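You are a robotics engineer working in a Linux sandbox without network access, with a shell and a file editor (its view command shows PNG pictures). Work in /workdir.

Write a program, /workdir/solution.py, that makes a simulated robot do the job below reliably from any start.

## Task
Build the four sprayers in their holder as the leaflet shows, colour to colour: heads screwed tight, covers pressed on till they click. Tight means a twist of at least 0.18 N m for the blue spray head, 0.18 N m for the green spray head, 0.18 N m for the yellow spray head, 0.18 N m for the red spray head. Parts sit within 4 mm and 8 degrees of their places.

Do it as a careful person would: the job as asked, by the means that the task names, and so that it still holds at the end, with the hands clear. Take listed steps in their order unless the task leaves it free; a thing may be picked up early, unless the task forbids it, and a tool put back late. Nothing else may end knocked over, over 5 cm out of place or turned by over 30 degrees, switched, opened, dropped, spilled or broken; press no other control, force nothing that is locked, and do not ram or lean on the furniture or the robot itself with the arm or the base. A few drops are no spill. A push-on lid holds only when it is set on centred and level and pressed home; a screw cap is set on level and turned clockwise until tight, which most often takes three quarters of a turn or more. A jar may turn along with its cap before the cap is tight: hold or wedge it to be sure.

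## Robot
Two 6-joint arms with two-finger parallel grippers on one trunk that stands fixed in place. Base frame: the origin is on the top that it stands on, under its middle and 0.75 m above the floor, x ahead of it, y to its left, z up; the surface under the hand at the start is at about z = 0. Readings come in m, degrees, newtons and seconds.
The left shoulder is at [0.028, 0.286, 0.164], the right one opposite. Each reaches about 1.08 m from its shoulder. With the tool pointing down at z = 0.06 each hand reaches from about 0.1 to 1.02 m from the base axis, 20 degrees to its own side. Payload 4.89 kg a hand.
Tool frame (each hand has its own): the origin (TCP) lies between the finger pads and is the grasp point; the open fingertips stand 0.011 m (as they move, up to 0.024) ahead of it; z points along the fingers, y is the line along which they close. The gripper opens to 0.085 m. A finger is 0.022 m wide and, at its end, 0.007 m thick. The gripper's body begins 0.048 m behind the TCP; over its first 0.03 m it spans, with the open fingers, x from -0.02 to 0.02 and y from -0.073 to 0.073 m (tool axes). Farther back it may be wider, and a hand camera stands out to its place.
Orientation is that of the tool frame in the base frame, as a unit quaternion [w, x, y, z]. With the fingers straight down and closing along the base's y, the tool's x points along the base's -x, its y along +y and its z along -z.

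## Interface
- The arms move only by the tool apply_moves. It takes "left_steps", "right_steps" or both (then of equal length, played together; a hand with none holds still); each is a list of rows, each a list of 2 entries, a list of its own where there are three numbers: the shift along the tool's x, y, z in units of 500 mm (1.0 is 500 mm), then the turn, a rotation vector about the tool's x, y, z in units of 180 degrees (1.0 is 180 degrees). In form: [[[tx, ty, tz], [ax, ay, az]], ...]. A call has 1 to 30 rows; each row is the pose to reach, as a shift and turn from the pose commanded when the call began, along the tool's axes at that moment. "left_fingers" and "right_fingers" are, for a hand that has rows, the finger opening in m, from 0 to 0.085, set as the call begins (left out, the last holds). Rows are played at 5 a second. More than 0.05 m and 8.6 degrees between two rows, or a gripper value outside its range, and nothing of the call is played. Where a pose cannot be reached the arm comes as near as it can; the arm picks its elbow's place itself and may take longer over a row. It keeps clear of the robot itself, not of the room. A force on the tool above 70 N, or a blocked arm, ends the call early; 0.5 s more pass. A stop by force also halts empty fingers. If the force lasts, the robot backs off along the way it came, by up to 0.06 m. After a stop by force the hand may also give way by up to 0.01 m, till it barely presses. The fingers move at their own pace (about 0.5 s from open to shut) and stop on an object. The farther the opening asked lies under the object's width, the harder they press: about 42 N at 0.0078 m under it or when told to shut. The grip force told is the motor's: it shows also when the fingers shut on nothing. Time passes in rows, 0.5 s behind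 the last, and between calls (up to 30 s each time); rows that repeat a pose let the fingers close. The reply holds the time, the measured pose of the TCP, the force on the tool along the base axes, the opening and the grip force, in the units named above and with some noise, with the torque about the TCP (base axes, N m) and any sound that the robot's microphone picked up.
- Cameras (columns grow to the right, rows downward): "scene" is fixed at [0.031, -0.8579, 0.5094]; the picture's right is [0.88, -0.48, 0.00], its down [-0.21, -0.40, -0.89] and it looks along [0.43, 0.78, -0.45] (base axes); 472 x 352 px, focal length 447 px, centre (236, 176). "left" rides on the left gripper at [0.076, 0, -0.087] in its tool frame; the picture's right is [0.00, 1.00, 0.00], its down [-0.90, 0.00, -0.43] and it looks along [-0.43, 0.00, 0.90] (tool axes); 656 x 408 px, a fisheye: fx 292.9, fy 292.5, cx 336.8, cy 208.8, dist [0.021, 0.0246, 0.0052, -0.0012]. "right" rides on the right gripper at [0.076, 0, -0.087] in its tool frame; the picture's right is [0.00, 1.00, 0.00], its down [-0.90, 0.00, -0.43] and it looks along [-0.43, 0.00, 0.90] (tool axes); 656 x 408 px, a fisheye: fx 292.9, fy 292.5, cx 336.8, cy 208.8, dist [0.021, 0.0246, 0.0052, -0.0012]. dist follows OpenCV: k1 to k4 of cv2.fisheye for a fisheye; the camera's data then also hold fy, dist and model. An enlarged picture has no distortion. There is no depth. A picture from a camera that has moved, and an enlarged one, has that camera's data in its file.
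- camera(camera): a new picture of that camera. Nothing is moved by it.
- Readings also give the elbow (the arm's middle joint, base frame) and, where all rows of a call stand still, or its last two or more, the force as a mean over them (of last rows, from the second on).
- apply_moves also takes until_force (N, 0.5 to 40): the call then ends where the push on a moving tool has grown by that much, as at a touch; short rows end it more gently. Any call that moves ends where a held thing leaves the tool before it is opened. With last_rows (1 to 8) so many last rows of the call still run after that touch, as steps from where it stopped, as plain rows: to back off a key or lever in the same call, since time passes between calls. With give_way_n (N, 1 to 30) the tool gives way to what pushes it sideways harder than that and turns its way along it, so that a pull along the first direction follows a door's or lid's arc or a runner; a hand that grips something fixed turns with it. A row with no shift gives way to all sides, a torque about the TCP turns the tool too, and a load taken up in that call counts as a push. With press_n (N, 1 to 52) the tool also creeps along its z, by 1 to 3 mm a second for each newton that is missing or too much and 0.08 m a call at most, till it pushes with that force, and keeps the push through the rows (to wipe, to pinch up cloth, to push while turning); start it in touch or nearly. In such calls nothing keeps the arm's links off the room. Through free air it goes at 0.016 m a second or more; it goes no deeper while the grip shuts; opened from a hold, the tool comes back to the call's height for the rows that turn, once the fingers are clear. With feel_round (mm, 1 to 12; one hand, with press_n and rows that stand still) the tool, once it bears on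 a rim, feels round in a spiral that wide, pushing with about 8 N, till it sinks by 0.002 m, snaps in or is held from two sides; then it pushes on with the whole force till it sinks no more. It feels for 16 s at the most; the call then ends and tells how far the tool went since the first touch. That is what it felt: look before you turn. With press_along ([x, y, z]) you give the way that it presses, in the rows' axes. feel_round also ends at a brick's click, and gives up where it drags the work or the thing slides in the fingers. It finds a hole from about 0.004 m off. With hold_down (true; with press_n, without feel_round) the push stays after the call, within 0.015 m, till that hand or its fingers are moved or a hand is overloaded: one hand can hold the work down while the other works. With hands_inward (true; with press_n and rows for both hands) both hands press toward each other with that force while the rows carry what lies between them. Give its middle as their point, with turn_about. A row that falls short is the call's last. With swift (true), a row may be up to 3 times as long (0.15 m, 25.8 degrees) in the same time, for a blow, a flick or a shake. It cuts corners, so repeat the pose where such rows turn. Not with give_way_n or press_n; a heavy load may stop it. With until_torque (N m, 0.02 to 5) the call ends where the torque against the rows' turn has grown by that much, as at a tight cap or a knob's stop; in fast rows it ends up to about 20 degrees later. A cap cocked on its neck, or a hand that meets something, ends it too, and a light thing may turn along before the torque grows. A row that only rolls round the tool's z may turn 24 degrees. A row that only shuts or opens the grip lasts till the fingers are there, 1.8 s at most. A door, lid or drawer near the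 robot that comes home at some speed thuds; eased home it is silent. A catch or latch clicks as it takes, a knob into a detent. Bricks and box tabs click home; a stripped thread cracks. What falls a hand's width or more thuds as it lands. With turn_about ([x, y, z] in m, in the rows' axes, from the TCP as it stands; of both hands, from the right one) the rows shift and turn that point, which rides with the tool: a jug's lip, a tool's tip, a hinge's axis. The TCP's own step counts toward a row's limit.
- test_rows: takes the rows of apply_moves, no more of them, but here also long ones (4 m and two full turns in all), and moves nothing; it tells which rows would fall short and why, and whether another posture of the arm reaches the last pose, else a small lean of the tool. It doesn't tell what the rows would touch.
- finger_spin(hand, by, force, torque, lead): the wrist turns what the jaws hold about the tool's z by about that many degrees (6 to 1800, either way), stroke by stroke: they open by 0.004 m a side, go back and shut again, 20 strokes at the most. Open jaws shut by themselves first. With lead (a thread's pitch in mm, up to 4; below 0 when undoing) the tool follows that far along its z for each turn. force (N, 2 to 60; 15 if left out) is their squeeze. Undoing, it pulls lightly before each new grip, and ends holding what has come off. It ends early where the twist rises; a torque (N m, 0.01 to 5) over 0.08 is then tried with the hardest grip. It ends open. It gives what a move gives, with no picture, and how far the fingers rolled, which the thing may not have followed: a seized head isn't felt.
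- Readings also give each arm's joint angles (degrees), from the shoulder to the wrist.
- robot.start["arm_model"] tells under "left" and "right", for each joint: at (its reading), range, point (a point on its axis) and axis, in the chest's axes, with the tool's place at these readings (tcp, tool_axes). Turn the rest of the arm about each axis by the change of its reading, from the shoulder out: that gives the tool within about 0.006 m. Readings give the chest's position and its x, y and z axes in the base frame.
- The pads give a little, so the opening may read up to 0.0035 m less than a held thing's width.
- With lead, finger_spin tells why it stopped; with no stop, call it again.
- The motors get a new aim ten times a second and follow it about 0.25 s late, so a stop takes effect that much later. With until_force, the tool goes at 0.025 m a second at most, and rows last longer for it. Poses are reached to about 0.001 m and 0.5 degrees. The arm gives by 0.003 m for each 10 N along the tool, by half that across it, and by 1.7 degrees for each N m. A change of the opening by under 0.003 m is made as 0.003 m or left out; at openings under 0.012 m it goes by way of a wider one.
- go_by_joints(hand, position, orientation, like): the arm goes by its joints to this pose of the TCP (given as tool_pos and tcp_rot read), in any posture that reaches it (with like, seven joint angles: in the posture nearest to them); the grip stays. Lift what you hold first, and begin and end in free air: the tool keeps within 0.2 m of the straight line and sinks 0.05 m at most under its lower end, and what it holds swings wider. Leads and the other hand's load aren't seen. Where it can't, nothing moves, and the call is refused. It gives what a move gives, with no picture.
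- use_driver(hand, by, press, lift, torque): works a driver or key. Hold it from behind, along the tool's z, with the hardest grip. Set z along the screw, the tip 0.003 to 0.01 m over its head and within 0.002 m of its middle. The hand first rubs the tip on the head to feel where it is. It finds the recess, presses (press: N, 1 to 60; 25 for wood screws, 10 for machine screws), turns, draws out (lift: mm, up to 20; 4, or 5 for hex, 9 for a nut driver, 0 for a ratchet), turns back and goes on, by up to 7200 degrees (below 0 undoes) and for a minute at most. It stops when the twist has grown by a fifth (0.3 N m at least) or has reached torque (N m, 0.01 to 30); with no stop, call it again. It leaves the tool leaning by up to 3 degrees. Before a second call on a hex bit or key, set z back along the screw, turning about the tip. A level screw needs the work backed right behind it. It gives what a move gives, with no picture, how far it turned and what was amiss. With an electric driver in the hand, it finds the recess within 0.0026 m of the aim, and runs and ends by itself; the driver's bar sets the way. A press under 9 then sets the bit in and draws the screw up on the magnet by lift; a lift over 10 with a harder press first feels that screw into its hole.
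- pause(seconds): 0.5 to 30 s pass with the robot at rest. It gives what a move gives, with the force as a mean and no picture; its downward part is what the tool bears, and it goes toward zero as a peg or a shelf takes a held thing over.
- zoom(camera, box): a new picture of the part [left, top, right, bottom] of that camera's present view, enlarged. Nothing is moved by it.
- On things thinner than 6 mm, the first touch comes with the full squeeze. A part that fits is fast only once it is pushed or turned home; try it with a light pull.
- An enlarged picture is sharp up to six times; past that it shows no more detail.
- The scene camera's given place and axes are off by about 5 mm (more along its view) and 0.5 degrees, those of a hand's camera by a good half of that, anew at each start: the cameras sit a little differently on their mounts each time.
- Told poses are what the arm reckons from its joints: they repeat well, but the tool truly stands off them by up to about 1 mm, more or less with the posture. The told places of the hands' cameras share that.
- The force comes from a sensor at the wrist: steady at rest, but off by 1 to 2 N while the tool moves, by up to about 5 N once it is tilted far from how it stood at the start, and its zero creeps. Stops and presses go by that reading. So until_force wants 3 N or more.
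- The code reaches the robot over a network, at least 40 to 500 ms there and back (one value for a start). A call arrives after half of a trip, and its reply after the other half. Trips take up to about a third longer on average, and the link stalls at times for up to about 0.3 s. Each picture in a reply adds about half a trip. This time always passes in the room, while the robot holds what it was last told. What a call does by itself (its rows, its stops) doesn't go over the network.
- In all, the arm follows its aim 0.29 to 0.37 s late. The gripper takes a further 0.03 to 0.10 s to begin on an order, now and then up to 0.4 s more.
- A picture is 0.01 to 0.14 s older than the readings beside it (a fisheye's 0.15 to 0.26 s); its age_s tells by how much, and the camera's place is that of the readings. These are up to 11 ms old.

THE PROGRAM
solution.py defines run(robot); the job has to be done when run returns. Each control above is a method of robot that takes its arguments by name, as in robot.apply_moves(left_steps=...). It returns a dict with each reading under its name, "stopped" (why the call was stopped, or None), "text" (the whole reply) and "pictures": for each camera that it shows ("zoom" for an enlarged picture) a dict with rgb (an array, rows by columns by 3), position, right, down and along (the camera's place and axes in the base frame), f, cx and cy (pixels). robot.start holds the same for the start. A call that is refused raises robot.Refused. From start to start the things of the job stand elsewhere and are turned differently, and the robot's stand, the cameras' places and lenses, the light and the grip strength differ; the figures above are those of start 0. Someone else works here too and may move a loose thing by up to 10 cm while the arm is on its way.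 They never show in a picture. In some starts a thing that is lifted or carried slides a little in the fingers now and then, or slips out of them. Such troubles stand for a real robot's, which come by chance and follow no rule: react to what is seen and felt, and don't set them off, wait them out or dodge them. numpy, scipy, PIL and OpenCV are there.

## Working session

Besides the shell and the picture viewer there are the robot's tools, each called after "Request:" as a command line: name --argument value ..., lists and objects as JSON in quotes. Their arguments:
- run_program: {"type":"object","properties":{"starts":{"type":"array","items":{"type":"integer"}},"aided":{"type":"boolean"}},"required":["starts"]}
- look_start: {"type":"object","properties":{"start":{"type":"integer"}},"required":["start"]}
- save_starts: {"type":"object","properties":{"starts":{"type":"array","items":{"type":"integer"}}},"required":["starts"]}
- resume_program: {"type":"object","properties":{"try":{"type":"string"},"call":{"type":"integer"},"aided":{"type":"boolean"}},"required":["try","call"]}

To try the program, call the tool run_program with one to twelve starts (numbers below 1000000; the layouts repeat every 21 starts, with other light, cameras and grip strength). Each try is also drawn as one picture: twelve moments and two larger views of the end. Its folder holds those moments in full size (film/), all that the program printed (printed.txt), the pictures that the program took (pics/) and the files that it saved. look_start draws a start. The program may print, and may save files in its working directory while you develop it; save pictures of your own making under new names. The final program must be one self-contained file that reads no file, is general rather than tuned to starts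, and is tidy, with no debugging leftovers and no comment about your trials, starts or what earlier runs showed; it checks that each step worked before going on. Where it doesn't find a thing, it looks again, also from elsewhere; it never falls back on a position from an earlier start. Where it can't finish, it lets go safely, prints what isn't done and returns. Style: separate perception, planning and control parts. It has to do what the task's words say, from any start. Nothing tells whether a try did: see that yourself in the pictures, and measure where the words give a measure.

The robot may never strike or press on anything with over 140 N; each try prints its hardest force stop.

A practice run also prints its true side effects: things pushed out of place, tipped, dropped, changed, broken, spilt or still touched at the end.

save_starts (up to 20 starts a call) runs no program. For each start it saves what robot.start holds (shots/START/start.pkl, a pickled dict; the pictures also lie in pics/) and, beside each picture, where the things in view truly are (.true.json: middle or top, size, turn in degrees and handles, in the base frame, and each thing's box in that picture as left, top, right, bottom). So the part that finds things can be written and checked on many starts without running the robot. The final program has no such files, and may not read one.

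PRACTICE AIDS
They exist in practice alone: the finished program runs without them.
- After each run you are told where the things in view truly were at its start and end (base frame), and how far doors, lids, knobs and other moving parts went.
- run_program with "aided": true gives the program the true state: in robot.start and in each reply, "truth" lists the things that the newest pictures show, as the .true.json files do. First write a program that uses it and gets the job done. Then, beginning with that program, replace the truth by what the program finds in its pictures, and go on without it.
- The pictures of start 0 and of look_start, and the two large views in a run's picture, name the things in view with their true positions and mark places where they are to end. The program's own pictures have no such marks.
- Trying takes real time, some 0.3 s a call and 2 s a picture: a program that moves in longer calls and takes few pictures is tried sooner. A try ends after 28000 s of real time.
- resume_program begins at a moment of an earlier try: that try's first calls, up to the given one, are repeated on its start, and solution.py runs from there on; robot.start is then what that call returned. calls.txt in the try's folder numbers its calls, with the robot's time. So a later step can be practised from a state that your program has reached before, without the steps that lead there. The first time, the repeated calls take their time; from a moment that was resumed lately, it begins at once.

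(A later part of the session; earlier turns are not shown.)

```bash
cd /workdir && cat src/c_models.py
```

```text
def upright_round(tone, *profile, hole=None, at=(0, 0)):
    return Solid(spindle(*profile, at=at), tone, hole=hole and spindle(*hole), corner=99)


# A place at which the fingers can close on a part: the middle between the two contacts (mm, in the
# part's axes), the closing axis, the width there (mm), how far past that middle the fingertips may
# go (mm, best first), and a cost that ranks it among the part's other pinches.
Pinch = namedtuple("Pinch", "point axis width depths cost")


@dataclass(eq=False)
class Kind:
    """A kind of thing. A part's origin is the middle of its foot, and z is up when it is fitted."""
    name: str
    shape: Shape
    tones: tuple = (OWN,)     # the tones by which it is seen
    period: float = 360       # it looks the same after this turn about z
    rests: tuple = (-Z,)      # directions that can point down when it lies about, the handiest first
    pinches: tuple = ()       # the pinches by which it can be fitted
    spares: tuple = ()        # those that are only good for moving it about
    seat: float = 0.0         # height of its origin above the table once it is fitted
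    bears: float = 0.0        # how far above its seat it comes to rest before it is turned or pressed
    entry: float = 0.0        # how far above its seat it catches if it is off centre
    play: float = 0.0         # it goes on from at least one point of a grid this fine
    rise: float = 0.06        # how far above its seat it is clear of everything that it enters
    slant: float = 60         # how far the tool may lean when it is fitted


POCKET_PITCH = 109.6 * MM
HOLDER = Kind("holder", Shape(
    Solid(slab((-213, 213), (-39, 39), (0, 38.7)), GREY),
    Solid(slab((-233, 233), (-12, 12), (0, 9)), GREY),
    *(Solid(slab((-30, 30), (-37, -27.7), (38.7, 39)) + (k - 1.5) * POCKET_PITCH * X, colour)
      for k, colour in enumerate(COLOURS))), tones=COLOURS)
RACK = Kind("tube rack", Shape(
    Solid(slab((-129, 129), (-24, 24), (0, 8)), GREY),
    *(upright_round(GREY, (8.5, 8), (8.5, 58), at=(68.3 * (k - 1.5), 0)) for k in range(4)), spacing=3 * MM),
    tones=(GREY,), period=180)
STAND = Kind("head stand", Shape(
    Solid(slab((-129, 129), (-39.3, 39.3), (0, 8)), GREY),
    *(Solid(rounded(27, 47, 13, (8, 24)) + 68.3 * (k - 1.5) * MM * X, CLEAR, corner=13) for k in range(4)), spacing=3 * MM),
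    tones=(GREY,), period=180)

# The leaflet leans back from the middle of its foot. Its dark print and its blank paper are given as
# lines on the sheet: from and to across it, and the height, in mm.
LEAFLET_LEAN = turn(Y, 30)
LEAFLET = Kind("leaflet", Shape(Solid(carry(LEAFLET_LEAN, slab((0, 3), (-208, 208), (0, 302))), WHITE), spacing=0.05))
LEAFLET_INK = ((-195, 195, 283), (-195, 195, 291), (-190, -115, 204), (12, 88, 70), (12, 88, 62), (112, 192, 62))
LEAFLET_PAPER = ((-190, 190, 232), (-190, 190, 150), (-190, -115, 178), (12, 190, 110), (112, 192, 82), (12, 190, 30))

BOTTLE = Kind("bottle", Shape(
    Solid(rounded(56.2, 44.2, 13, (47, 96)), OWN, sleeve=True, corner=13),
    Solid(rounded(56, 44, 13, (0, 110)), CLEAR, corner=13),
    Solid(rounded(44, 38, 15, (110, 118)), CLEAR, corner=15),
    upright_round(CLEAR, (13.7, 118), (13.7, 146))),
    period=180, rests=(-Z, -Y, -X), seat=0.006, entry=0.033, play=2.5 * MM,
    pinches=(Pinch((0, 0, 92), Y, 44, (9, 2), 0), Pinch((0, 0, 92), X, 56, (9, 2), 0.6),
             Pinch((0, 0, 132), Y, 27, (9,), 3), Pinch((0, 0, 132), X, 27, (9,), 3),
             Pinch((0, 0, 132), unit(X + Y), 27, (9,), 3), Pinch((0, 0, 132), unit(X - Y), 27, (9,), 3)),
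    spares=(Pinch((0, 0, 45), Y, 44, (9,), 2), Pinch((0, 0, 45), X, 56, (9,), 2)))
RING = Kind("neck ring", Shape(upright_round(OWN, (20.7, 0), (20.7, 11), hole=((14.65, 0), (14.65, 11)))),
            period=0, rests=(-Z, -X), seat=0.122, entry=0.03, play=1.2 * MM,
            pinches=(Pinch((0, 0, 5.5), Y, 41.4, (2.5, 0, -2), 0),))
TUBE = Kind("dip tube", Shape(
    upright_round(WHITE, (2.4, 0), (2.4, 126)),
    upright_round(WHITE, (2.4, 126), (8, 136.5)),
    upright_round(BLACK, (12.7, 136.5), (12.7, 139)),
    upright_round(WHITE, (6, 139), (6, 151))),
    tones=(BLACK,), period=0, rests=(-Z, unit(-X - 0.075 * Z)), seat=0.016, entry=0.136, play=7 * MM, rise=0.16,
    pinches=(Pinch((0, 0, 146), Y, 12, (3.5, 0), 0),),
    spares=tuple(Pinch((0, 0, height), Y, 4.8, (4, 2.5), 3 - height / 50) for height in (110, 80, 50, 20)))
HEAD = Kind("spray head", Shape(
    upright_round(OWN, (17.5, 0), (17.5, 18.8), (17.1, 22.2)),
    upright_round(OWN, (12.25, 22.2), (12.25, 33.6)),
    Solid(np.r_[slab((-22.7, 31.1), (-10.75, 10.75), (33.6, 33.7)), slab((-27.6, 35.9), (-12, 12), (46.4, 46.5))], OWN),
    Solid(slab((26.3, 34.4), (-6, 6), (20, 33.6)), WHITE),
    Solid(np.r_[slab((26.3, 34.4), (-6, 6), (20, 20.1)), slab((39, 43), (-6.75, 6.75), (4, 4.1))], WHITE),
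    Solid(slab((-15.5, 23.65), (-7.85, 7.85), (46.5, 57.3), 0.8), WHITE),
    Solid(slab((36, 50.4), (-7.85, 7.85), (35, 50.2), 0.8), WHITE)),
    rests=(-Z, unit(-X - 0.22 * Z), unit(Y + 0.18 * Z), unit(-Y + 0.18 * Z), unit(X - 0.24 * Z), Z),
    seat=0.134, bears=5.5 * MM, entry=0.0195, play=1.2 * MM, slant=5,
    pinches=(Pinch((0, 0, 40), Y, 24, (7, 4), 0),),
    spares=(Pinch((25, 0, 41), Y, 24, (5,), 1.5), Pinch((-17, 0, 41), Y, 24, (5,), 1.5), Pinch((0, 0, 10), Y, 35, (6,), 1.5),
            Pinch((11.4, 0, 44), X, 78, (8, 5, 2), 3), Pinch((0, 0, 28.6), Z, 57.3, (12, 7), 3)))
COVER = Kind("pump cover", Shape(Solid(slab((-30.4, 30.4), (-13.1, 13.1), (0, 15.5), 1.2), OWN)),
             period=180, rests=(-Z, -Y, -X, Z), seat=0.181, bears=1.3 * MM, entry=0.01, play=2 * MM, rise=0.05, slant=20,
             pinches=(Pinch((0, 0, 8), Y, 26.2, (5, 2), 0),),
             spares=(Pinch((0, 0, 8), X, 60.8, (5, 2), 2), *(Pinch((x, 0, 8), Y, 26.2, (5, 2), 1.5) for x in (-20, 20))))
STEPS = (BOTTLE, RING, TUBE, HEAD, COVER)


@dataclass(eq=False)
class Thing:
    kind: Kind
    colour: str = ""
    pose: np.ndarray = None   # None while its place is not known
    fitted: bool = False
    last_pose: np.ndarray = None

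    def forget(self):
        self.last_pose, self.pose, self.fitted = self.pose, None, False

    def __str__(self):
        return f"{self.colour} {self.kind.name}".strip()

    @property
    def tones(self):
        return tuple(self.colour if tone == OWN else tone for tone in self.kind.tones)

    @property
    def corners(self):
        return carry(self.pose, self.kind.shape.corners)

    @property
    def centre(self):
        return carry(self.last_pose if self.pose is None else self.pose, self.kind.shape.centre)


def resting(shape, down, yaw=0.0, level=0.0):
    """The pose of a shape that lies with the given direction down, its centre above the origin."""
    axis = np.cross(down, -Z)
    pose = turn(Z, yaw) @ turn(unit(axis) if axis.any() else X, angle_between(down, -Z))
    centre = carry(pose, shape.centre)
    return shift(-centre[0], -centre[1], level - carry(pose, shape.corners)[:, 2].min()) @ pose


def balls(start, end, count, radius):
    """A row of spheres (x, y, z, radius) from start to end."""
    centres = np.linspace(start, end, count, axis=-2)
    return np.concatenate([centres, np.full((*centres.shape[:-1], 1), radius)], -1)


def finger_joint(opening):
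    """Where the joint behind a finger pad stands in the tool's y and z, in mm."""
    swing = opening / MM / 2 - 5.7
    return np.array([0, 13.2 + swing, np.sqrt(57.5 ** 2 - swing ** 2) - 77.5])


def fingertip(opening):
    """How far the fingertips stand ahead of the TCP."""
    return (finger_joint(opening)[2] + 44.5) * MM


@lru_cache(maxsize=None)
def hand_spheres(opening):
    """The gripper and its camera as spheres in the tool frame."""
    half, tip, joint = opening / MM / 2, fingertip(opening) / MM, finger_joint(opening)
    knuckle = joint + [0, 18, -6.5]
    root = np.array([0, 55.2, -63.5]) + np.array([0, 6.9, -23.8]) * opening / 0.085
    finger = np.concatenate(
        [balls((x, half + 3.75, tip - 3.75), (x, half + 3.75, tip - 33.75), 5, 3.75) for x in (-7.25, 0, 7.25)]
        + [balls((0, half + 7.5, tip - 12.5), (0, half + 7.5, tip - 36), 4, 7.5), balls(knuckle, root, 4, 10)]
        + [balls(joint + x * X, knuckle + x * X, 2, 7.5) for x in (-7, 7)]
        + [balls(joint + x * X, (x, 13.2, -77.5), 5, 6.5) for x in (-12, 12)])
    body = np.concatenate([
        balls((0, -10, -69.5), (0, 10, -69.5), 2, 20), balls((0, -28, -92), (0, 28, -92), 2, 28),
        balls((0, 0, -112), (0, 0, -150), 2, 40), balls((-40, 0, -104), (79, 0, -103), 4, 27)])
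    return np.concatenate([finger, finger * [1, -1, 1, 1], body]) * MM


def carry_spheres(poses, spheres):
    """Spheres carried by one pose or by an array of poses."""
    centres = spheres[:, :3] @ np.swapaxes(poses[..., :3, :3], -1, -2) + poses[..., None, :3, 3]
    return np.concatenate([centres, np.broadcast_to(spheres[:, 3:], (*centres.shape[:-1], 1))], -1)


class Linkage:
    """One six-joint arm, elbow up. The left one is the mirror image of the right one."""

    UPPER, FORE, OFFSET, WRIST, TOOL = 0.425, 0.392, 0.134, 0.1, 0.242
    LOW, HIGH = np.array([-130, -60, 12, -60, 18, -172]), np.array([160, 105, 156, 265, 162, 172])

    def __init__(self, side, start):
        self.side = side
        self.mirror = np.array([1, 1 if side == "right" else -1, 1])
        self.shoulder = np.add(start["chest position"], start["arm_model"][side]["point"][0]) * self.mirror

    @property
    def column(self):
        """The part of the arm that stays where it is, as spheres."""
        return balls(self.shoulder * self.mirror - 0.1 * Z, self.shoulder * self.mirror, 5, 0.066)

    def strain(self, joints):
        """A cost that grows where the arm is folded, stretched or near the end of a joint's travel."""
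        margin = np.minimum(joints - self.LOW, self.HIGH - joints)
        return (np.maximum(1 - margin / [15, 20, 30, 20, 25, 15], 0) ** 2).sum(-1) * 2

    def _frames(self, joints):
        pan, lift, bend, pitch, yaw, roll = np.moveaxis(np.radians(joints), -1, 0)[..., None]
        out, across = np.cos(pan) * X + np.sin(pan) * Y, np.cos(pan) * Y - np.sin(pan) * X
        elbow = self.shoulder + self.UPPER * (np.sin(lift) * out + np.cos(lift) * Z)
        cuff = elbow + self.FORE * (np.sin(lift + bend) * out + np.cos(lift + bend) * Z)
        link = np.cos(lift + bend - pitch) * out - np.sin(lift + bend - pitch) * Z
        z = np.cos(yaw) * across + np.sin(yaw) * np.cross(across, link)
        x = -np.cos(roll) * link - np.sin(roll) * np.cross(z, link)
        return across, elbow, cuff, link, cuff + self.OFFSET * across + self.WRIST * link, x, z

    def pose(self, joints):
        """The tool's pose at the given joint angles (any leading dimensions)."""
        *_, wrist, x, z = self._frames(joints)
        x, z, point = x * self.mirror, z * self.mirror, (wrist + self.TOOL * z) * self.mirror
        top = np.stack([x, np.cross(z, x), z, point], -1)
        return np.concatenate([top, np.broadcast_to([0, 0, 0, 1], (*top.shape[:-2], 1, 4))], -2)

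    def solve(self, poses):
        """Joint angles for tool poses; NaN where a pose is out of reach."""
        x, z, point = (np.asarray(poses)[..., :3, k] * self.mirror for k in (0, 2, 3))
        wrist = point - self.TOOL * z - self.shoulder
        with np.errstate(invalid="ignore"):
            radius = np.hypot(wrist[..., 0], wrist[..., 1])
            pan = np.arctan2(wrist[..., 1], wrist[..., 0]) - np.arcsin(self.OFFSET / radius)
            pan = (pan + 0.9 * np.pi) % (2 * np.pi) - 0.9 * np.pi
            out = np.cos(pan)[..., None] * X + np.sin(pan)[..., None] * Y
            across = np.cross(Z, out)
            link = unit(np.cross(z, across))
            cuff = wrist - self.OFFSET * across - self.WRIST * link
            reach, height = (cuff * out).sum(-1), cuff[..., 2]
            bend = np.arccos((reach ** 2 + height ** 2 - self.UPPER ** 2 - self.FORE ** 2) / (2 * self.UPPER * self.FORE))
            lift = np.arctan2(reach, height) - np.arctan2(self.FORE * np.sin(bend), self.UPPER + self.FORE * np.cos(bend))
            pitch = lift + bend + np.arctan2(link[..., 2], (link * out).sum(-1))
            roll = np.arctan2(-(x * np.cross(z, link)).sum(-1), -(x * link).sum(-1))
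            joints = np.degrees(np.stack([pan, lift, bend, pitch, np.arccos((z * across).sum(-1)), roll], -1))
            valid = np.all((joints > self.LOW) & (joints < self.HIGH), -1) & (radius > 0.19)
        return np.where(valid[..., None], joints, np.nan)

    def spheres(self, joints):
        """The upper arm, the forearm and the wrist, each as spheres."""
        across, elbow, cuff, link, wrist, _, z = self._frames(joints)
        shoulder = self.shoulder + 0 * elbow
        upper = [balls(shoulder + 0.05 * across, shoulder + 0.15 * across, 3, 0.066),
                 balls(shoulder + 0.138 * across, elbow + 0.138 * across, 10, 0.058)]
        fore = [balls(elbow + 0.15 * across, elbow, 4, 0.066), balls(elbow + 0.007 * across, cuff + 0.007 * across, 10, 0.048)]
        hand = [balls(cuff - 0.01 * across, cuff + self.OFFSET * across, 4, 0.048),
                balls(cuff + self.OFFSET * across - 0.02 * link, wrist, 4, 0.048), balls(wrist - 0.02 * z, wrist + 0.08 * z, 3, 0.046)]
        return [np.concatenate(part, -2) * [*self.mirror, 1] for part in (upper, fore, hand)]

    def all_spheres(self, joints, opening):
        return np.concatenate([*self.spheres(joints), carry_spheres(self.pose(joints), hand_spheres(opening))], -2)

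    def bulk(self, joints):
        """The arm as spheres, without its fingers."""
        hand = hand_spheres(0.0)
        return np.concatenate([*self.spheres(joints), carry_spheres(self.pose(joints), hand[hand[:, 3] > 0.015])], -2)
```

```bash
cd /workdir && cat src/d_vision.py src/e_fit.py
```

```text
# ======================================================================
# Perception
# ======================================================================

TABLE_TINT = np.array([0.10, 0.02, -0.12])
TONE_RAMPS = {"red": (0.20, 0.40), "green": (0.04, 0.20), "blue": (0.12, 0.30), "yellow": (0.30, 0.60),
              BLACK: (0.45, 0.9), GREY: (0.25, 0.55)}


def log_colour(rgb):
    return np.log(np.asarray(rgb, np.float32) + 12)


def disc(radius):
    return cv2.getStructuringElement(cv2.MORPH_ELLIPSE, (2 * int(radius) + 1,) * 2)


class Lens:
    """What is learnt about one hand camera: its true place on the mount and how it shows the table."""

    def __init__(self):
        self.correction = np.eye(4)
        self.table = None


class View:
    """One picture with its camera."""

    def __init__(self, picture, lens, robot_spheres):
        self.lens = lens
        self.rgb = np.asarray(picture["rgb"], np.uint8)
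        self.focal = np.array([picture["f"], picture.get("fy", picture["f"])])
        self.middle = np.array([picture["cx"], picture["cy"]])
        self.distortion = picture["dist"] if picture.get("model") == "fisheye" else None
        self.told = shift(*picture["position"])
        self.told[:3, :3] = Rotation.from_matrix(np.array([picture[k] for k in ("right", "down", "along")]).T).as_matrix()
        self.maps = {}
        self.open = self._uncovered(robot_spheres)

    def _uncovered(self, spheres):
        """The pixels that no part of the robot covers."""
        sight = spheres[:, :3] - self.pose[:3, 3]
        ahead = sight @ self.pose[:3, 2] > spheres[:, 3] + 0.01
        spheres, sight = spheres[ahead], unit(sight[ahead])
        one = unit(np.cross(sight, self.pose[:3, 0]))
        angles = np.linspace(0, 2 * np.pi, 12, endpoint=False)[:, None, None]
        rims = spheres[:, :3] + (1.2 * spheres[:, 3:] + 1.2 * MM) * (np.cos(angles) * one + np.sin(angles) * np.cross(sight, one))
        mask = np.ones(self.rgb.shape[:2], np.uint8)
        for rim in np.swapaxes(self.project(rims), 0, 1):
            cv2.fillConvexPoly(mask, np.clip(rim, -5000, 5000).astype(np.int32), 0)
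        return mask.astype(bool)

    @property
    def pose(self):
        return self.told @ self.lens.correction

    def project(self, points):
        """Pixels at which points of the base frame show."""
        local = carry(inverse(self.pose), points)
        across, depth = local[..., :2], local[..., 2:]
        if self.distortion is None:
            return self.middle + self.focal * across / np.maximum(depth, 1e-4)
        radius = np.maximum(np.linalg.norm(across, axis=-1, keepdims=True), 1e-9)
        theta = np.arctan2(radius, depth)
        bent = theta * np.polyval([*self.distortion[::-1], 1], theta ** 2)
        return self.middle + self.focal * across * bent / radius

    def rays(self, pixels):
        """Directions in the base frame along which pixels look."""
        across = (np.asarray(pixels, float) - self.middle) / self.focal
        depth = np.ones_like(across[..., :1])
        if self.distortion is not None:
            bent = theta = np.maximum(np.linalg.norm(across, axis=-1, keepdims=True), 1e-9)
            for _ in range(6):
                theta = bent / np.polyval([*self.distortion[::-1], 1], theta ** 2)
            across, depth = across * np.sin(theta) / bent, np.cos(theta)
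        return unit(np.concatenate([across, depth], -1)) @ self.pose[:3, :3].T

    def on_level(self, pixels, height):
        """Points at the given height that pixels show."""
        rays, origin = self.rays(pixels), self.pose[:3, 3]
        return origin + rays * (height - origin[2]) / np.minimum(rays[..., 2:], -1e-3)

    def faces(self, point):
        return (point - self.pose[:3, 3]) @ self.pose[:3, 2] > 0.05

    def shows(self, pixels, margin=3):
        size = np.array(self.rgb.shape[1::-1])
        column, row = np.moveaxis(np.clip(pixels, 0, size - 1).astype(int), -1, 0)
        return np.all((pixels >= margin) & (pixels < size - 1 - margin), axis=-1) & self.open[row, column]

    def strength(self, tone):
        """How strongly each pixel has a tone, judged against the table's colour."""
        if tone not in self.maps:
            relative = log_colour(cv2.GaussianBlur(self.rgb, (0, 0), 0.6)) - self.lens.table
            r, g, b = np.moveaxis(relative + TABLE_TINT, -1, 0)
            if tone == "red":
                value = r - g - 0.4 * np.maximum(g - b, 0)
            elif tone == "green":
                value = g - np.maximum(r, b)
            elif tone == "blue":
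                value = b - np.maximum(r, g)
            elif tone == "yellow":
                value = np.minimum(r, g) - b - 1.5 * np.maximum(np.abs(r - g - 0.15) - 0.17, 0)
            elif tone == BLACK:
                value = -relative.max(-1)
            elif tone == WHITE:
                value = np.clip(np.min([1.3 + (b - r) / 0.16, 2.5 - (b - r) / 0.15, 2 - np.abs(2 * g - r - b) / 0.2, 1.8 + 2 * g], 0), 0, 1)
            elif tone == STREAK:
                paler, brighter = (cv2.morphologyEx(cv2.GaussianBlur(each, (0, 0), 1), cv2.MORPH_TOPHAT, disc(self.focal[0] / 55))
                                   for each in (b - r, g))
                value = np.minimum(np.maximum(paler / 0.12, brighter / 0.7), 1) * self.strength(WHITE)
            elif tone == PRINT:
                value = cv2.GaussianBlur(cv2.morphologyEx(g, cv2.MORPH_BLACKHAT, np.ones((31, 31))), (0, 0), 2.5)
            else:
                value = np.minimum(b - r + 0.22, 0.3) * 2 - relative[..., 1] * 0.3
            self.maps[tone] = value.astype(np.float32)
        return self.maps[tone]

    def sample(self, tone, pixels):
        pixels = pixels.astype(np.float32)
        return cv2.remap(self.strength(tone), pixels[..., 0], pixels[..., 1], cv2.INTER_LINEAR,
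                         borderMode=cv2.BORDER_REPLICATE)

    def mask(self, tone):
        return (membership(tone, self.strength(tone)) > 0.5) & self.open


def patches(mask, least=12, core=None):
    """The middle and the area of each connected patch of a mask that has some pixels in the core."""
    count, labels, stats, middles = cv2.connectedComponentsWithStats(mask.astype(np.uint8))
    areas = stats[:, cv2.CC_STAT_AREA]
    cores = areas if core is None else np.bincount(labels[core], minlength=count)
    return [(middles[k], areas[k]) for k in range(1, count) if areas[k] >= least and cores[k] >= 0.2 * areas[k]]


def membership(tone, strength, lenience=0.0):
    """How surely a strength means a tone, from 0 to 1. With lenience a paler one counts for something too."""
    low, high = TONE_RAMPS[tone]
    low -= lenience * (high - low)
    return np.clip((strength - low) / (high - low), 0, 1)


class Outline:
    """The borders of a tone that a shape at a pose should show in a view.

    A glossy face that is seen at a flat angle mirrors the table instead of showing its colour, so its
    border may lie anywhere across it: that is the border's slack.
    """

    def __init__(self, view, shape, pose, tone, others=(), most=220):
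        self.view, self.tone = view, tone
        eye = carry(inverse(pose), view.pose[:3, 3])
        sight = unit(shape.points - eye)
        one, other = (-np.einsum("ij,ij->i", normal, sight) for normal in (shape.one, shape.other))
        index = np.flatnonzero((one > 0) != (other > 0))
        index = index[view.shows(view.project(carry(pose, shape.points[index])), 5)]
        if len(index) > most:
            run = np.cumsum(shape.lengths[index])
            index = index[np.unique(np.searchsorted(run, np.linspace(0, run[-1], most + 2)[1:-1]))]
        points, own = shape.points[index], shape.owners[index]
        distance = np.linalg.norm(points - eye, axis=1)
        side = unit(np.cross(shape.tangents[index], sight[index]))
        wanted = np.isin(shape.tones, (tone, OWN) if tone in COLOURS else (tone,))
        (depth_a, solid_a), (depth_b, solid_b) = (shape.cast(eye, unit(points + k * MM * side - eye)) for k in (-0.5, 0.5))
        keep = (wanted[solid_a] != wanted[solid_b]) & ((solid_a == own) | (solid_b == own))
        keep &= np.minimum(depth_a, depth_b) > distance - 6 * MM
        side *= np.where(wanted[solid_a], 1, -1)[:, None]
        inside = points - side * (2.5 * distance / view.focal[0])[:, None]
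        keep[keep] = wanted[shape.cast(eye, unit(inside[keep] - eye))[1]]
        for thing in others:
            relative = inverse(thing.pose) @ pose
            for offset in (-MM, MM):
                keep[keep] = ~thing.kind.shape.blocks(carry(relative, eye), carry(relative, (points + offset * side)[keep]))
        index = index[keep]
        self.points, self.tangents, self.outward = points[keep], shape.tangents[index], side[keep]
        shown = np.maximum(one, other)[index]
        width = np.linalg.norm(np.where((one > 0)[:, None], shape.one, shape.other)[index], axis=1)
        self.slack = shown * (shape.glossy[own[keep]] & (shown > MM) & (shown < 0.6 * width))

    def match(self, pose, reach):
        """Looks across each border, up to reach, for the step in the picture. Sets found, target and normal."""
        view = self.view
        pixels = view.project(carry(pose, self.points))
        along = unit(view.project(carry(pose, self.points + 0.1 * MM * self.tangents)) - pixels)
        outward = view.project(carry(pose, self.points + 0.1 * MM * self.outward)) - pixels
        self.normal = along[:, ::-1] * [1, -1]
        rate = np.einsum("ij,ij->i", self.normal, outward) / (0.1 * MM)
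        self.normal *= np.where(rate < 0, -1, 1)[:, None]
        self.scale = np.maximum(np.abs(rate), 1.0)
        self.found, self.target = np.zeros(len(pixels), bool), pixels
        if not len(pixels):
            return self
        span = int(np.clip((reach + self.slack.max() / 2) * np.median(self.scale), 3, 90))
        pixels = pixels - self.normal * (self.slack * self.scale / 2)[:, None]
        offsets = np.arange(-span - 4, span + 5)
        line = pixels[:, None] + offsets[:, None] * self.normal[:, None]
        profile = sum(view.sample(self.tone, line + k * along[:, None]) for k in (-1, 0, 1)) / 3
        member = membership(self.tone, profile, lenience=0.6 * (self.tone in COLOURS))
        count = 2 * span + 1
        step = sum(member[:, 4 - k:4 - k + count] - member[:, 4 + k:4 + k + count] for k in (1, 2, 3)) / 3
        best = (step * (1 - 0.5 * np.abs(offsets[4:-4]) / span)).argmax(1)
        rows = np.arange(len(best))
        window = profile[rows[:, None], best[:, None] + np.arange(9)]
        inner, outer = window[:, :3].max(1, keepdims=True), window[:, 7:].mean(1, keepdims=True)
        inner = np.minimum(inner, outer + 0.9)
        share = np.clip((window - outer) / np.maximum(inner - outer, 1e-3), 0, 1)
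        share[:, :2] = 1
        place = offsets[best] + np.clip(2 * share - 0.5, 0, 1).sum(1) - 0.5
        self.target = pixels + place[:, None] * self.normal
        self.found = (step[rows, best] > 0.3) & view.shows(self.target)
        return self

    def errors(self, pose):
        """How far each matched step lies outside its border (or inside its slack), in m."""
        pixels = self.view.project(carry(pose, self.points))
        errors = np.einsum("ij,ij->i", self.normal, self.target - pixels) / self.scale
        return errors - np.clip(errors, -self.slack, 0)

    def slopes(self, pose):
        """How the borders move outward with a step of the pose (see nudged)."""
        pixels = self.view.project(carry(pose, self.points))
        moved = self.view.project(carry(pose, self.points + 1e-5 * np.eye(3)[:, None])) - pixels
        linear = np.einsum("kij,ij->ik", moved, self.normal) / (1e-5 * self.scale[:, None])
        return np.c_[linear, np.cross(self.points, linear)]


def tukey(errors, width):
    return np.clip(1 - (errors / width) ** 2, 0, 1) ** 2


def in_line(thing, pose, view, others):
    """The other things that may stand between a view's camera and a thing at a pose."""
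    shape, eye = thing.kind.shape, view.pose[:3, 3]
    sight = unit(carry(pose, shape.centre) - eye)
    return [other for other in others if other is not thing and other.pose is not None
            and np.linalg.norm(np.cross(other.centre - eye, sight)) < other.kind.shape.radius + shape.radius]


def outlines_of(thing, pose, views, others, reach):
    """The thing's outlines at a pose, matched to the pictures."""
    outlines = [Outline(view, thing.kind.shape, pose, tone, in_line(thing, pose, view, others)).match(pose, reach)
                for view in views for tone in thing.tones]
    return [outline for outline in outlines if len(outline.points)]


def evidence(outline, pose, reach):
    """Slopes and errors of an outline's matches, scaled by how far they can be trusted."""
    errors = outline.errors(pose)
    noise = 0.15 * MM + 0.5 / outline.scale
    weights = (outline.found & (errors != 0)) * tukey(errors, reach + 2 * noise) * min(1, 40 / len(errors))
    trust = np.sqrt(weights) / noise
    return outline.slopes(pose) * trust[:, None], errors * trust


def agreement(outline, pose):
    """How many points of an outline the picture bears out."""
    return int((outline.found & (np.abs(outline.errors(pose)) < 0.7 * MM + 1 / outline.scale)).sum())


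def leeway(shifts, turns):
    """How far a fit may be expected to move a pose: shifts in mm and turns in degrees."""
    return np.r_[np.multiply(shifts, MM), np.radians(turns)]


ON_SEAT = leeway((2, 2, 0.01), (0.01, 0.01, 3))   # of a part that is fitted

Fit = namedtuple("Fit", "pose agreed expected")


def fit(thing, pose, views, others, pivot, spread, reaches):
    """Fits a thing's outline to the pictures by moving it, within the spread, in the axes of the pivot."""
    first, moved, outlines = pose, np.zeros(6), []
    for reach in np.multiply(reaches, MM):
        outlines = outlines_of(thing, pose, views, others, reach)
        for narrowing in (1.5, 0.8, 0.5) if outlines else ():
            slopes, errors = map(np.concatenate, zip(*(evidence(o, pose, narrowing * reach) for o in outlines)))
            slopes = slopes @ adjoint(inverse(pose) @ nudged(pivot, moved))
            moved += np.linalg.solve(slopes.T @ slopes + np.diag(spread ** -2), slopes.T @ errors - moved / spread ** 2)
            pose = nudged(pivot, moved) @ inverse(pivot) @ first
    agreed, expected = np.zeros((2, len(views)), int)
    for outline in outlines:
        agreed[views.index(outline.view)] += agreement(outline, pose)
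        expected[views.index(outline.view)] += len(outline.points)
    return Fit(pose, agreed, expected)


def table_colour(views):
    """The usual colour of the middle of the table in some views of one camera."""
    grid = np.stack(np.meshgrid(np.linspace(0.1, 0.42, 30), np.linspace(-0.4, 0.4, 60), 0), -1).reshape(-1, 3)
    samples = []
    for view in views:
        pixels = view.project(grid)
        column, row = pixels[view.shows(pixels)].astype(int).T
        samples.append(log_colour(view.rgb[row, column]))
    samples = np.concatenate(samples)
    return np.median(samples[samples[:, 1] > np.percentile(samples[:, 1], 40)], axis=0)


def spot_holder(views):
    """A rough pose of the holder from patches that lie as its colour strips do, or None."""
    guesses = []
    for view in views:
        marks = [(k, view.on_level(middle, 0.039)) for k, colour in enumerate(COLOURS)
                 for middle, _ in patches(view.mask(colour), 100)]
        for (i, a), (j, b) in itertools.combinations(marks, 2):
            if i < j and abs(np.linalg.norm(b - a) - (j - i) * POCKET_PITCH) < 6 * MM:
                pose = shift(*a) @ turn(Z, np.degrees(np.arctan2(*(b - a)[1::-1])))
                guesses.append(pose @ shift(*-HOLDER.shape.solids[2 + i].centre))
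    ends = np.array([carry(pose, [0.2 * X, -0.2 * X]) for pose in guesses])
    votes = [(np.linalg.norm(ends - pair, axis=2).max(1) < 0.015).sum() for pair in ends]
    return guesses[np.argmax(votes)] if max(votes, default=0) >= 5 else None


def calibrate(lens, views, holder, others=()):
    """Finds how a camera truly sits on its hand, together with the holder's pose, from the colour strips."""
    spread = np.r_[leeway((4, 4, 4), (0.6, 0.6, 0.6)), leeway((50, 50, 0.01), (0.001, 0.001, 10))]
    for reach in np.array([9, 6, 3, 1.5, 1.5]) * MM:
        outlines = outlines_of(holder, holder.pose, views, others, reach)
        for narrowing in (1.5, 0.8, 0.5):
            rows, errors = [], []
            for outline in outlines:
                slopes, error = evidence(outline, holder.pose, narrowing * reach)
                rows.append(np.c_[-slopes @ adjoint(inverse(holder.pose) @ outline.view.pose), slopes])
                errors.append(error)
            rows, errors = np.concatenate(rows), np.concatenate(errors)
            moved = np.r_[lens.correction[:3, 3], np.radians(rotation_vector(lens.correction)), np.zeros(6)]
            step = np.linalg.solve(rows.T @ rows + np.diag(spread ** -2), rows.T @ errors - moved / spread ** 2)
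            lens.correction, holder.pose = nudged(lens.correction, step[:6]), nudged(holder.pose, step[6:])
    return sum(agreement(outline, holder.pose) for outline in outlines) / sum(len(outline.points) for outline in outlines)
```

```bash
cd /workdir && cat src/f_world.py
```

```text
def paint(canvas, view, shape, pose, tone, corner=(0, 0), scale=1.0):
    """Draws where a shape shows a tone (or any); the canvas begins at a corner of the view and has its own scale."""
    eye = carry(inverse(pose), view.pose[:3, 3])

    def polygon(points):
        return cv2.convexHull((((view.project(carry(pose, points)) - corner + 0.5) * scale - 0.5) * 16).astype(np.float32))

    def fill(outline, value):
        if outline is not None:
            cv2.fillConvexPoly(canvas, np.clip(outline, -1e5, 1e5).astype(np.int32), value, shift=4)

    for solid in sorted(shape.opaque, key=lambda solid: -np.linalg.norm(solid.centre - eye)):
        corners = solid.hull.corners
        fill(polygon(corners), int(tone in (None, solid.tone) or (solid.tone == OWN and tone in COLOURS)))
        if solid.sleeve and abs(eye[2] - solid.centre[2]) > solid.half[2]:
            fill(polygon(corners[(corners[:, 2] > solid.centre[2]) == (eye[2] > solid.centre[2])]), 0)
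        if solid.hole is not None:
            upper = solid.hole.corners[:, 2] > solid.centre[2]
            fill(cv2.intersectConvexConvex(polygon(solid.hole.corners[upper]), polygon(solid.hole.corners[~upper]))[1], 0)
    return canvas


def marked_point(kind):
    """The middle of the solids by which a kind is seen."""
    corners = np.concatenate([solid.hull.corners for solid in kind.shape.solids if solid.tone in kind.tones])
    return (corners.min(0) + corners.max(0)) / 2


def guesses(thing, view, pixel, level, count=3):
    """The rest poses on a level in which a thing best explains the patch at a pixel, each with its score."""
    kind, tone, mark = thing.kind, thing.tones[0], marked_point(thing.kind)
    point = view.on_level(pixel, level + 0.03)
    size = max(np.linalg.norm(solid.hull.corners - mark, axis=1).max() for solid in kind.shape.solids if solid.tone in kind.tones)
    radius = np.linalg.norm(view.project(point + size * unit(np.cross(X, point - view.pose[:3, 3]))) - pixel)
    scale, half, slack = min(1.0, 26 / radius), 50, 22
    corner = pixel - (half + slack) / scale
    warp = np.c_[np.eye(2) * scale, (0.5 - corner) * scale - 0.5]
    seen = membership(tone, view.strength(tone)) * view.open
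    seen = cv2.warpAffine(cv2.GaussianBlur(seen, (0, 0), 0.4 / scale), warp, (2 * (half + slack),) * 2)
    reach = int(min(slack, 0.8 * radius * scale))
    seen = seen[slack - reach:len(seen) - slack + reach, slack - reach:len(seen) - slack + reach]
    scored = []
    for rank, down in enumerate(kind.rests[:1] if kind is TUBE else kind.rests):
        period = (kind.period or 1) if abs(down[2]) > 0.99 else 180 if kind in (BOTTLE, COVER) else 360
        for yaw in np.arange(0, period, 12):
            pose = resting(kind.shape, down, yaw, 0.008 if kind is TUBE else level)
            height = carry(pose, mark)[2]
            placed = shift(*view.on_level(pixel, height) - carry(pose, mark)) @ pose
            inside = paint(np.zeros((2 * half,) * 2, np.uint8), view, kind.shape, placed, tone, corner + slack / scale, scale)
            if inside.sum() < 6:
                continue
            rim = cv2.dilate(inside, disc(3)) - inside
            scores = cv2.matchTemplate(seen, (inside / inside.sum() - rim / rim.sum()).astype(np.float32), cv2.TM_CCORR)
            _, score, _, place = cv2.minMaxLoc(scores)
            moved = view.on_level(pixel + (np.array(place) - reach) / scale, height) - carry(pose, mark)
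            scored.append((score - 0.02 * bool(rank), shift(*moved) @ pose))
    best = []
    for score, pose in sorted(scored, key=lambda entry: -entry[0]):
        if len(best) < count and score > 0.3 and all(misfit(kind, pose, other)[1] > 30 for _, other in best):
            best.append((score, pose))
    return best


def streaks(view):
    """The two ends of each long, thin, pale line in a view."""
    count, labels, stats, middles = cv2.connectedComponentsWithStats(((view.strength(STREAK) > 0.4) & view.open).astype(np.uint8))
    for k in range(1, count):
        if stats[k, 2:4].max() > view.focal[0] / 16:
            offsets = np.argwhere(labels == k)[:, ::-1] - middles[k]
            _, spread, axes = np.linalg.svd(offsets, full_matrices=False)
            if spread[0] > 6 * spread[1]:
                yield middles[k] + np.outer(np.percentile(offsets @ axes[0], (0, 100)), axes[0])


def fallen_tube(view, ends, views):
    """The pose of a tube whose shaft runs down from the first end of a streak, and how well the views show it."""
    length = 2 * TUBE.shape.solids[0].half[2]
    top_heights, low_heights = np.reshape(np.meshgrid(np.arange(5, 130, 2.5), np.arange(2.5, 100, 2.5)), (2, -1, 1)) * MM
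    tops, lows = view.on_level(ends[0], top_heights), view.on_level(ends[1], low_heights)
    ups = unit(tops - lows)
    shafts = tops[:, None] - ups[:, None] * np.linspace(0.05, 0.95, 16)[:, None] * length
    scores = np.where(np.abs(shafts[:, [0, -1], 2] - [11.4 * MM, 2.9 * MM]).max(1) < 1.3 * MM, 0.2, 0)   # flat is likeliest
    middle = view.on_level(ends.mean(0), 0.02)
    showing = [each for each in views if each.shows(each.project(middle))]
    for each in sorted(showing, key=lambda each: np.linalg.norm(each.pose[:3, 3] - middle))[:5]:
        pixels = each.project(shafts)
        scores += ((each.sample(STREAK, pixels) - 0.2) * each.shows(pixels)).mean(1)
    scores[(np.linalg.norm(tops - lows, axis=1) > 1.1 * length) | (shafts[:, -1, 2] < 0)] = -np.inf
    best = scores.argmax()
    across = unit(np.cross(ups[best], Z))
    pose = shift(*tops[best] - length * ups[best])
    pose[:3, :3] = np.c_[np.cross(across, ups[best]), across, ups[best]]
    return pose, scores[best]


def nearest_twin(kind, pose, reference):
    """The pose, out of those in which a kind looks the same, that is nearest to a reference."""
    if kind in (RING, COVER) and pose[:3, 2] @ reference[:3, 2] < 0:
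        pose = pose @ shift(z=2 * kind.shape.centre[2]) @ turn(X, 180)
    offset = heading(inverse(pose) @ reference)
    return pose @ turn(Z, offset - (wrapped(offset, kind.period) if kind.period else 0))


def misfit(kind, pose, reference):
    """Distance and angle between two poses of a kind."""
    mark = shift(*marked_point(kind))
    return separation(nearest_twin(kind, pose, reference) @ mark, reference @ mark)


def share(result):
    return result.agreed.sum() / max(result.expected.sum(), 1)


def support(result):
    """How well the pictures bear a fit out: about one for each view that agrees fully."""
    shares = result.agreed / (result.expected + 12)
    return float(np.maximum(2 * shares - 1, -0.35)[result.expected > 25].sum())


def shown_area(thing, pose, view, others):
    """How many pixels of a view show a thing's tone when it is at a pose."""
    eye, mark = view.pose[:3, 3], carry(pose, marked_point(thing.kind))
    if not view.faces(mark):
        return 0
    canvas = np.zeros(view.open[::2, ::2].shape, np.uint8)
    pixels = 2 * np.argwhere(paint(canvas, view, thing.kind.shape, pose, thing.tones[0], scale=0.5) & view.open[::2, ::2])
    if not len(pixels):
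        return 0
    points = eye + view.rays(pixels[::len(pixels) // 30 + 1, ::-1]) * (np.linalg.norm(mark - eye) - 0.01)
    hidden = np.zeros(len(points), bool)
    for other in in_line(thing, pose, view, others):
        hidden |= other.kind.shape.blocks(carry(inverse(other.pose), eye), carry(inverse(other.pose), points))
    framed = view.shows(view.project(carry(pose, thing.kind.shape.corners)), 0).mean() if thing.kind is HEAD else 1
    return 4 * len(pixels) * ((1 - hidden.mean()) * framed) ** 2


def best_views(thing, pose, views, others, count=5):
    """The views that show most of a thing at a pose."""
    areas = np.array([shown_area(thing, pose, view, others) for view in views])
    return [views[k] for k in np.argsort(-areas)[:count] if areas[k] > 40]


def level_under(point, things):
    """The height of the plate or block that a point is over, or of the table."""
    for thing in things:
        if thing.kind in (HOLDER, RACK, STAND):
            plate = thing.kind.shape.solids[0]
            if np.all(np.abs(carry(inverse(thing.pose), point) - plate.centre)[:2] < plate.half[:2]):
                return 2 * plate.half[2]
    return 0.0


def nozzle_first(pose, views):
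    """A head's colour looks nearly the same from both ends; this is the pose that has the white nozzle and trigger right."""
    plate, trigger, nozzle = (HEAD.shape.solids[k] for k in (2, 4, 6))
    poses = pose, pose @ shift(2 * plate.centre[0] * abs(pose[2, 2])) @ turn(Z, 180)
    points = np.concatenate([(solid.centre + solid.hull.corners) / 2 for solid in (trigger, nozzle)])
    whiteness = np.zeros(2)
    for view in views:
        pixels = view.project(np.array([carry(each, points) for each in poses]))
        whiteness += (view.sample(WHITE, pixels) * view.shows(pixels).all(0)).mean(1)
    return poses[whiteness.argmax()]


def settle(thing, pose, views, others, reaches=(7, 3.5, 1.5)):
    """Fits a thing that lies about: flat on the table or on a plate, unless leaning fits clearly better."""
    kind = thing.kind
    pivot = shift(*carry(pose, marked_point(kind)))
    pose = fit(thing, pose, views, others, pivot, leeway((10, 10, 2), (0.01, 0.01, 15)), reaches[:-1]).pose
    if kind is HEAD:
        pose = fit(thing, nozzle_first(pose, views), views, others, pivot, leeway((10, 10, 2), (0.01, 0.01, 15)), (5,)).pose
    level = level_under(carry(pose, kind.shape.centre), others) if kind.pinches else 0.0
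    lowered = shift(z=level - carry(pose, kind.shape.corners)[:, 2].min()) @ pose
    flat = fit(thing, lowered, views, others, pivot, leeway((10, 10, 0.01), (0.01, 0.01, 15)), reaches[-2:])
    if 0.25 < share(flat) < 0.92 and kind.pinches and len(views) > 1:
        leaning = fit(thing, pose, views, others, pivot, leeway((10, 10, 6), (10, 10, 15)), (6, *reaches[-2:]))
        leans = np.linalg.norm(leaning.pose[2, :3] - flat.pose[2, :3]) > np.radians(2.5)
        if leans and share(leaning) > share(flat) + 0.08 and carry(leaning.pose, kind.shape.corners)[:, 2].min() > -3 * MM:
            return leaning
    return flat


def closeness(thing, pose, view):
    """How exactly a thing's outline at a pose lies on the borders in a view, from 0 to 1."""
    outlines = outlines_of(thing, pose, [view], (), 1.5 * MM)
    return np.concatenate([[0], *(o.found * tukey(o.errors(pose), 0.7 * MM + 1 / o.scale) for o in outlines)]).mean()


def fit_in_hand(part, tool, view):
    """The pose of a held part: where it was taken if the picture bears that out, else where it has slid to."""
    pivot = tool @ shift(z=0.018)
    kept = fit(part, part.pose, [view], (), pivot, leeway((1.5, 0.7, 0.3), (0.01, 0.3, 0.5)), (4, 2, 1.2, 0.8))
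    if part.kind is TUBE or kept.expected.sum() < 20:
        return kept.pose
    slid = fit(part, part.pose, [view], (), pivot, leeway((2, 0.7, 4), (0.01, 5, 0.5)), (9, 6, 3, 1.5, 0.8))
    best = slid if closeness(part, slid.pose, view) > closeness(part, kept.pose, view) + 0.1 else kept
    return best.pose if share(best) > 0.35 else None


class World:
    """What is known of the things on the table."""

    def __init__(self, fixtures=()):
        self.fixtures = fixtures
        self.holder, self.rack, self.stand, self.leaflet = map(Thing, (HOLDER, RACK, STAND, LEAFLET))
        self.parts = [Thing(kind, "" if kind is TUBE else colour) for kind in STEPS for colour in COLOURS]
        self.wall = 0.53    # no part of an arm may go farther to the left
        self.shunned = []   # arms with tool poses at which they have had trouble

    @property
    def known(self):
        return [thing for thing in (self.holder, self.rack, self.stand, self.leaflet, *self.parts) if thing.pose is not None]

    @property
    def loose(self):
        return [part for part in self.parts if part.pose is not None and not part.fitted]

    @property
    def missing(self):
        return [thing for thing in (self.stand, self.rack, *self.parts) if thing.pose is None]

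    def fitted(self, kind, colour):
        """The part of a kind that is on the sprayer of a colour, or None."""
        return next((part for part in self.parts if part.kind is kind and part.colour == colour and part.fitted), None)

    def seat(self, kind, colour):
        """The pose in which a part of a kind ends on the sprayer of a colour."""
        if kind is COVER:
            return self.fitted(HEAD, colour).pose @ shift(4.05 * MM, 0, COVER.seat - HEAD.seat)
        return self.holder.pose @ shift((COLOURS.index(colour) - 1.5) * POCKET_PITCH, 0, kind.seat)

    def expect_tubes(self):
        """Notes the rack's empty posts as the places in which to look for the tubes that have not been seen."""
        posts = [] if self.rack.pose is None else [self.rack.pose @ shift(*post.centre[:2], 8 * MM) for post in RACK.shape.solids[1:]]
        for tube, post in zip((part for part in self.missing if part.kind is TUBE), (post for post in posts if self._vacant(TUBE, post))):
            tube.last_pose = post

    def find_on_seat(self, part, views):
        """Looks whether a part that went missing over its seat is in it or is caught on it."""
        kind = part.kind
        for colour in COLOURS if kind is TUBE else [part.colour]:
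            if self.fitted(kind, colour) or (kind is COVER and not self.fitted(HEAD, colour)):
                continue
            seat = self.seat(kind, colour)
            if np.linalg.norm((seat - part.last_pose)[:2, 3]) > 0.03:
                continue
            finds = []
            for height in kind.bears, kind.entry:
                pose = shift(*seat[:3, 3] + height * Z) @ turn(Z, heading(part.last_pose))
                pivot, showing = shift(*carry(pose, marked_point(kind))), best_views(part, pose, views, self.known)
                finds.append(fit(part, pose, showing, self.known, pivot, leeway((3, 3, 2), (3, 3, 5)), (6, 3, 1.5)))
            best = max(finds, key=support)
            if support(best) > 0.5 and share(best) > 0.6:
                home = not kind.bears and misfit(kind, best.pose, seat)[0] < 4 * MM
                part.pose, part.fitted, part.colour = nearest_twin(kind, seat, best.pose) if home else best.pose, home, colour

    def unexplained(self, view, tone):
        """Patches of a tone over the table that no known thing accounts for."""
        covered = np.zeros(view.open.shape, np.uint8)
        for thing in self.known:
            drawn = None if thing.kind is LEAFLET or tone == GREY or (thing.kind, tone) == (HOLDER, BLACK) else tone
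            if drawn in (None, *thing.tones) and view.faces(thing.centre):
                covered |= paint(np.zeros_like(covered), view, thing.kind.shape, thing.pose, drawn)
        mask = cv2.morphologyEx(view.mask(tone).astype(np.uint8), cv2.MORPH_CLOSE, disc(1)) > cv2.dilate(covered, disc(3))
        found = []
        for pixel, area in patches(mask, core=view.strength(tone) > np.interp(0.85, (0, 1), TONE_RAMPS[tone])):
            point = view.on_level(pixel, 0.14 if tone == BLACK else 0.02)
            sight = point - view.pose[:3, 3]
            size = area * (sight @ view.pose[:3, 2]) ** 3 / np.linalg.norm(sight) / view.focal.prod()
            least, most = {GREY: (4000, 40000), BLACK: (120, 900)}.get(tone, (120, 5000))
            if -0.12 < point[0] < 0.76 and -0.72 < point[1] < self.wall + 0.03 and least < size / MM ** 2 < most:
                found.append((pixel, point, size))
        return found

    def detect(self, views, wanted):
        """Looks for the wanted things among the unexplained patches and notes where they are."""
        for tone in (GREY, *COLOURS, BLACK) * 2:
            tried, finds = [], []
            while missing := {thing.kind: thing for thing in wanted if thing.pose is None and thing.tones[0] == tone}:
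                seeds = [(size / np.linalg.norm(point - view.pose[:3, 3]) ** 2, view, pixel) for view in views
                         for pixel, point, size in self.unexplained(view, tone)
                         if not any(view is old and np.linalg.norm(pixel - place) < 8 for old, place in tried)]
                sure = False
                for _, view, pixel in sorted(seeds, key=lambda seed: -seed[0])[:40 - len(tried)]:
                    tried.append((view, pixel))
                    find = self._explain(missing.values(), view, pixel, views)
                    finds += [find] if find else []
                    if sure := bool(find) and support(find[1]) > 1.2 and share(find[1]) > 0.8:
                        break
                finds = [(kind, result) for kind, result in finds if kind in missing and self._vacant(kind, result.pose)]
                if not finds:
                    break
                kind, result = finds[-1] if sure else max(finds, key=lambda find: support(find[1]))
                missing[kind].pose = result.pose
        for tube in wanted:
            if tube.kind is TUBE and tube.pose is None:
                tube.pose = self._find_fallen(tube, views)

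    def _find_fallen(self, tube, views):
        """The pose of a tube that lies or leans somewhere, from its shaft and its gasket, or None."""
        finds = [fallen_tube(view, way, views) for view in views for ends in streaks(view) for way in (ends, ends[::-1])]
        for pose, score in sorted(finds, key=lambda find: -find[1])[:12]:
            if score > 0.75 and self._vacant(TUBE, pose):
                result = fit(tube, pose, best_views(tube, pose, views, self.known), self.known, pose @ shift(*marked_point(TUBE)),
                             leeway((0.3, 1, 8), (0.3, 0.3, 0.01)), (8, 4, 2))
                if share(result) > 0.4 and result.agreed.sum() > 25:
                    return result.pose
        return None

    def _explain(self, things, seed_view, pixel, views):
        """The kind and fit that best explain a patch, or None."""
        levels = {0.0, level_under(seed_view.on_level(pixel, 0.05), [self.holder])}
        ranked = sorted(((score, thing, pose) for thing in things for level in levels if thing.kind.pinches or not level
                         for score, pose in guesses(thing, seed_view, pixel, level)), key=lambda entry: -entry[0])
        finds = []
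        for score, thing, pose in ranked[:5]:
            if score > ranked[0][0] - 0.2:
                result = settle(thing, pose, best_views(thing, pose, views, self.known), self.known)
                if support(result) > 0.6 and share(result) > 0.6 and (result.agreed > 15).sum() >= 2:
                    finds.append((thing.kind, result))
                    if share(result) > 0.93:
                        break
        return max(finds, key=lambda find: share(find[1]), default=None)

    def _vacant(self, kind, pose):
        mark = carry(pose, marked_point(kind))
        return all(np.linalg.norm(carry(thing.pose, marked_point(thing.kind)) - mark) > 0.018
                   for thing in self.parts if thing.pose is not None)

    def refit(self, thing, views, spread=None, reaches=(5, 2.5, 1.2)):
        """Fits a known thing anew. True: it is there; False: it is not; None: the views do not tell."""
        if spread is None:
            leaning = 3 * (angle_between(thing.pose[:3, 2], Z) > 0.5)
            spread = leeway((4, 4, 0.01), (0.01 + leaning, 0.01 + leaning, 5))
        pivot = shift(*carry(thing.pose, marked_point(thing.kind)))
        result = fit(thing, thing.pose, views, self.known, pivot, spread, reaches)
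        if result.expected.sum() < 40:
            return None
        if share(result) < 0.5:
            return False
        thing.pose = result.pose
        return True

    def review(self, views, near, radius):
        """Checks the loose parts near a point, and forgets where those are that have gone."""
        for part in sorted(self.loose, key=lambda part: np.linalg.norm(part.centre - near)):
            if np.linalg.norm((part.centre - near)[:2]) < radius:
                showing = best_views(part, part.pose, views, self.known, 3)
                if showing and self.refit(part, showing) is False:
                    part.forget()

    def find_leaflet(self, views):
        """Finds the leaflet behind the holder by its print."""
        def on_sheet(lines):
            points = np.concatenate([np.linspace((0, -a, z), (0, -b, z), (b - a) // 16) for a, b, z in lines])
            return carry(LEAFLET_LEAN, points * MM)

        ink, paper = on_sheet(LEAFLET_INK), on_sheet(LEAFLET_PAPER)
        best = shift(*self.holder.pose[:3, 3] + 0.18 * X)
        for step, count in ((0.008, 15), (0.002, 3)):
            steps = np.arange(-count, count + 1) * step
            poses = np.array([best @ shift(x, y) @ turn(Z, yaw) for yaw in np.arange(-5, 6) * step * 250
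                              for x in steps[np.abs(steps) < 0.06] for y in steps])
            totals, counts = np.zeros((2, 2, len(poses)))
            for view in views:
                if view.shows(view.project(carry(best, paper))).mean() > 0.4:
                    for k, points in enumerate((ink, paper)):
                        pixels = view.project(points @ np.swapaxes(poses[:, :3, :3], 1, 2) + poses[:, None, :3, 3])
                        shown = view.shows(pixels)
                        totals[k] += (view.sample(PRINT, pixels) * shown).sum(1)
                        counts[k] += shown.sum(1)
            contrast = np.subtract(*totals / (counts + 10))
            best = poses[contrast.argmax()]
        self.leaflet.pose = best if contrast.max() > 0.2 else None

    def find_wall(self, views):
        """Finds the left edge of the table, along which the wall runs."""
        across = self.holder.pose[1, 3] + np.arange(0.42, 0.9, 0.003)
        grid = np.stack(np.meshgrid(np.linspace(0.15, 0.6, 24), across, 0), -1)[:, :, 0]
        grey, counts = np.zeros((2, len(across)))
        for view in views:
            pixels = view.project(grid)
            shown = view.shows(pixels)
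            grey += (membership(GREY, view.sample(GREY, pixels)) * shown).sum(1)
            counts += shown.sum(1)
        beyond = (grey > 0.5 * counts) | (counts < 10)
        self.wall = max(self.wall, across[np.argmax(beyond) if beyond.any() else -1] + 0.012)
```

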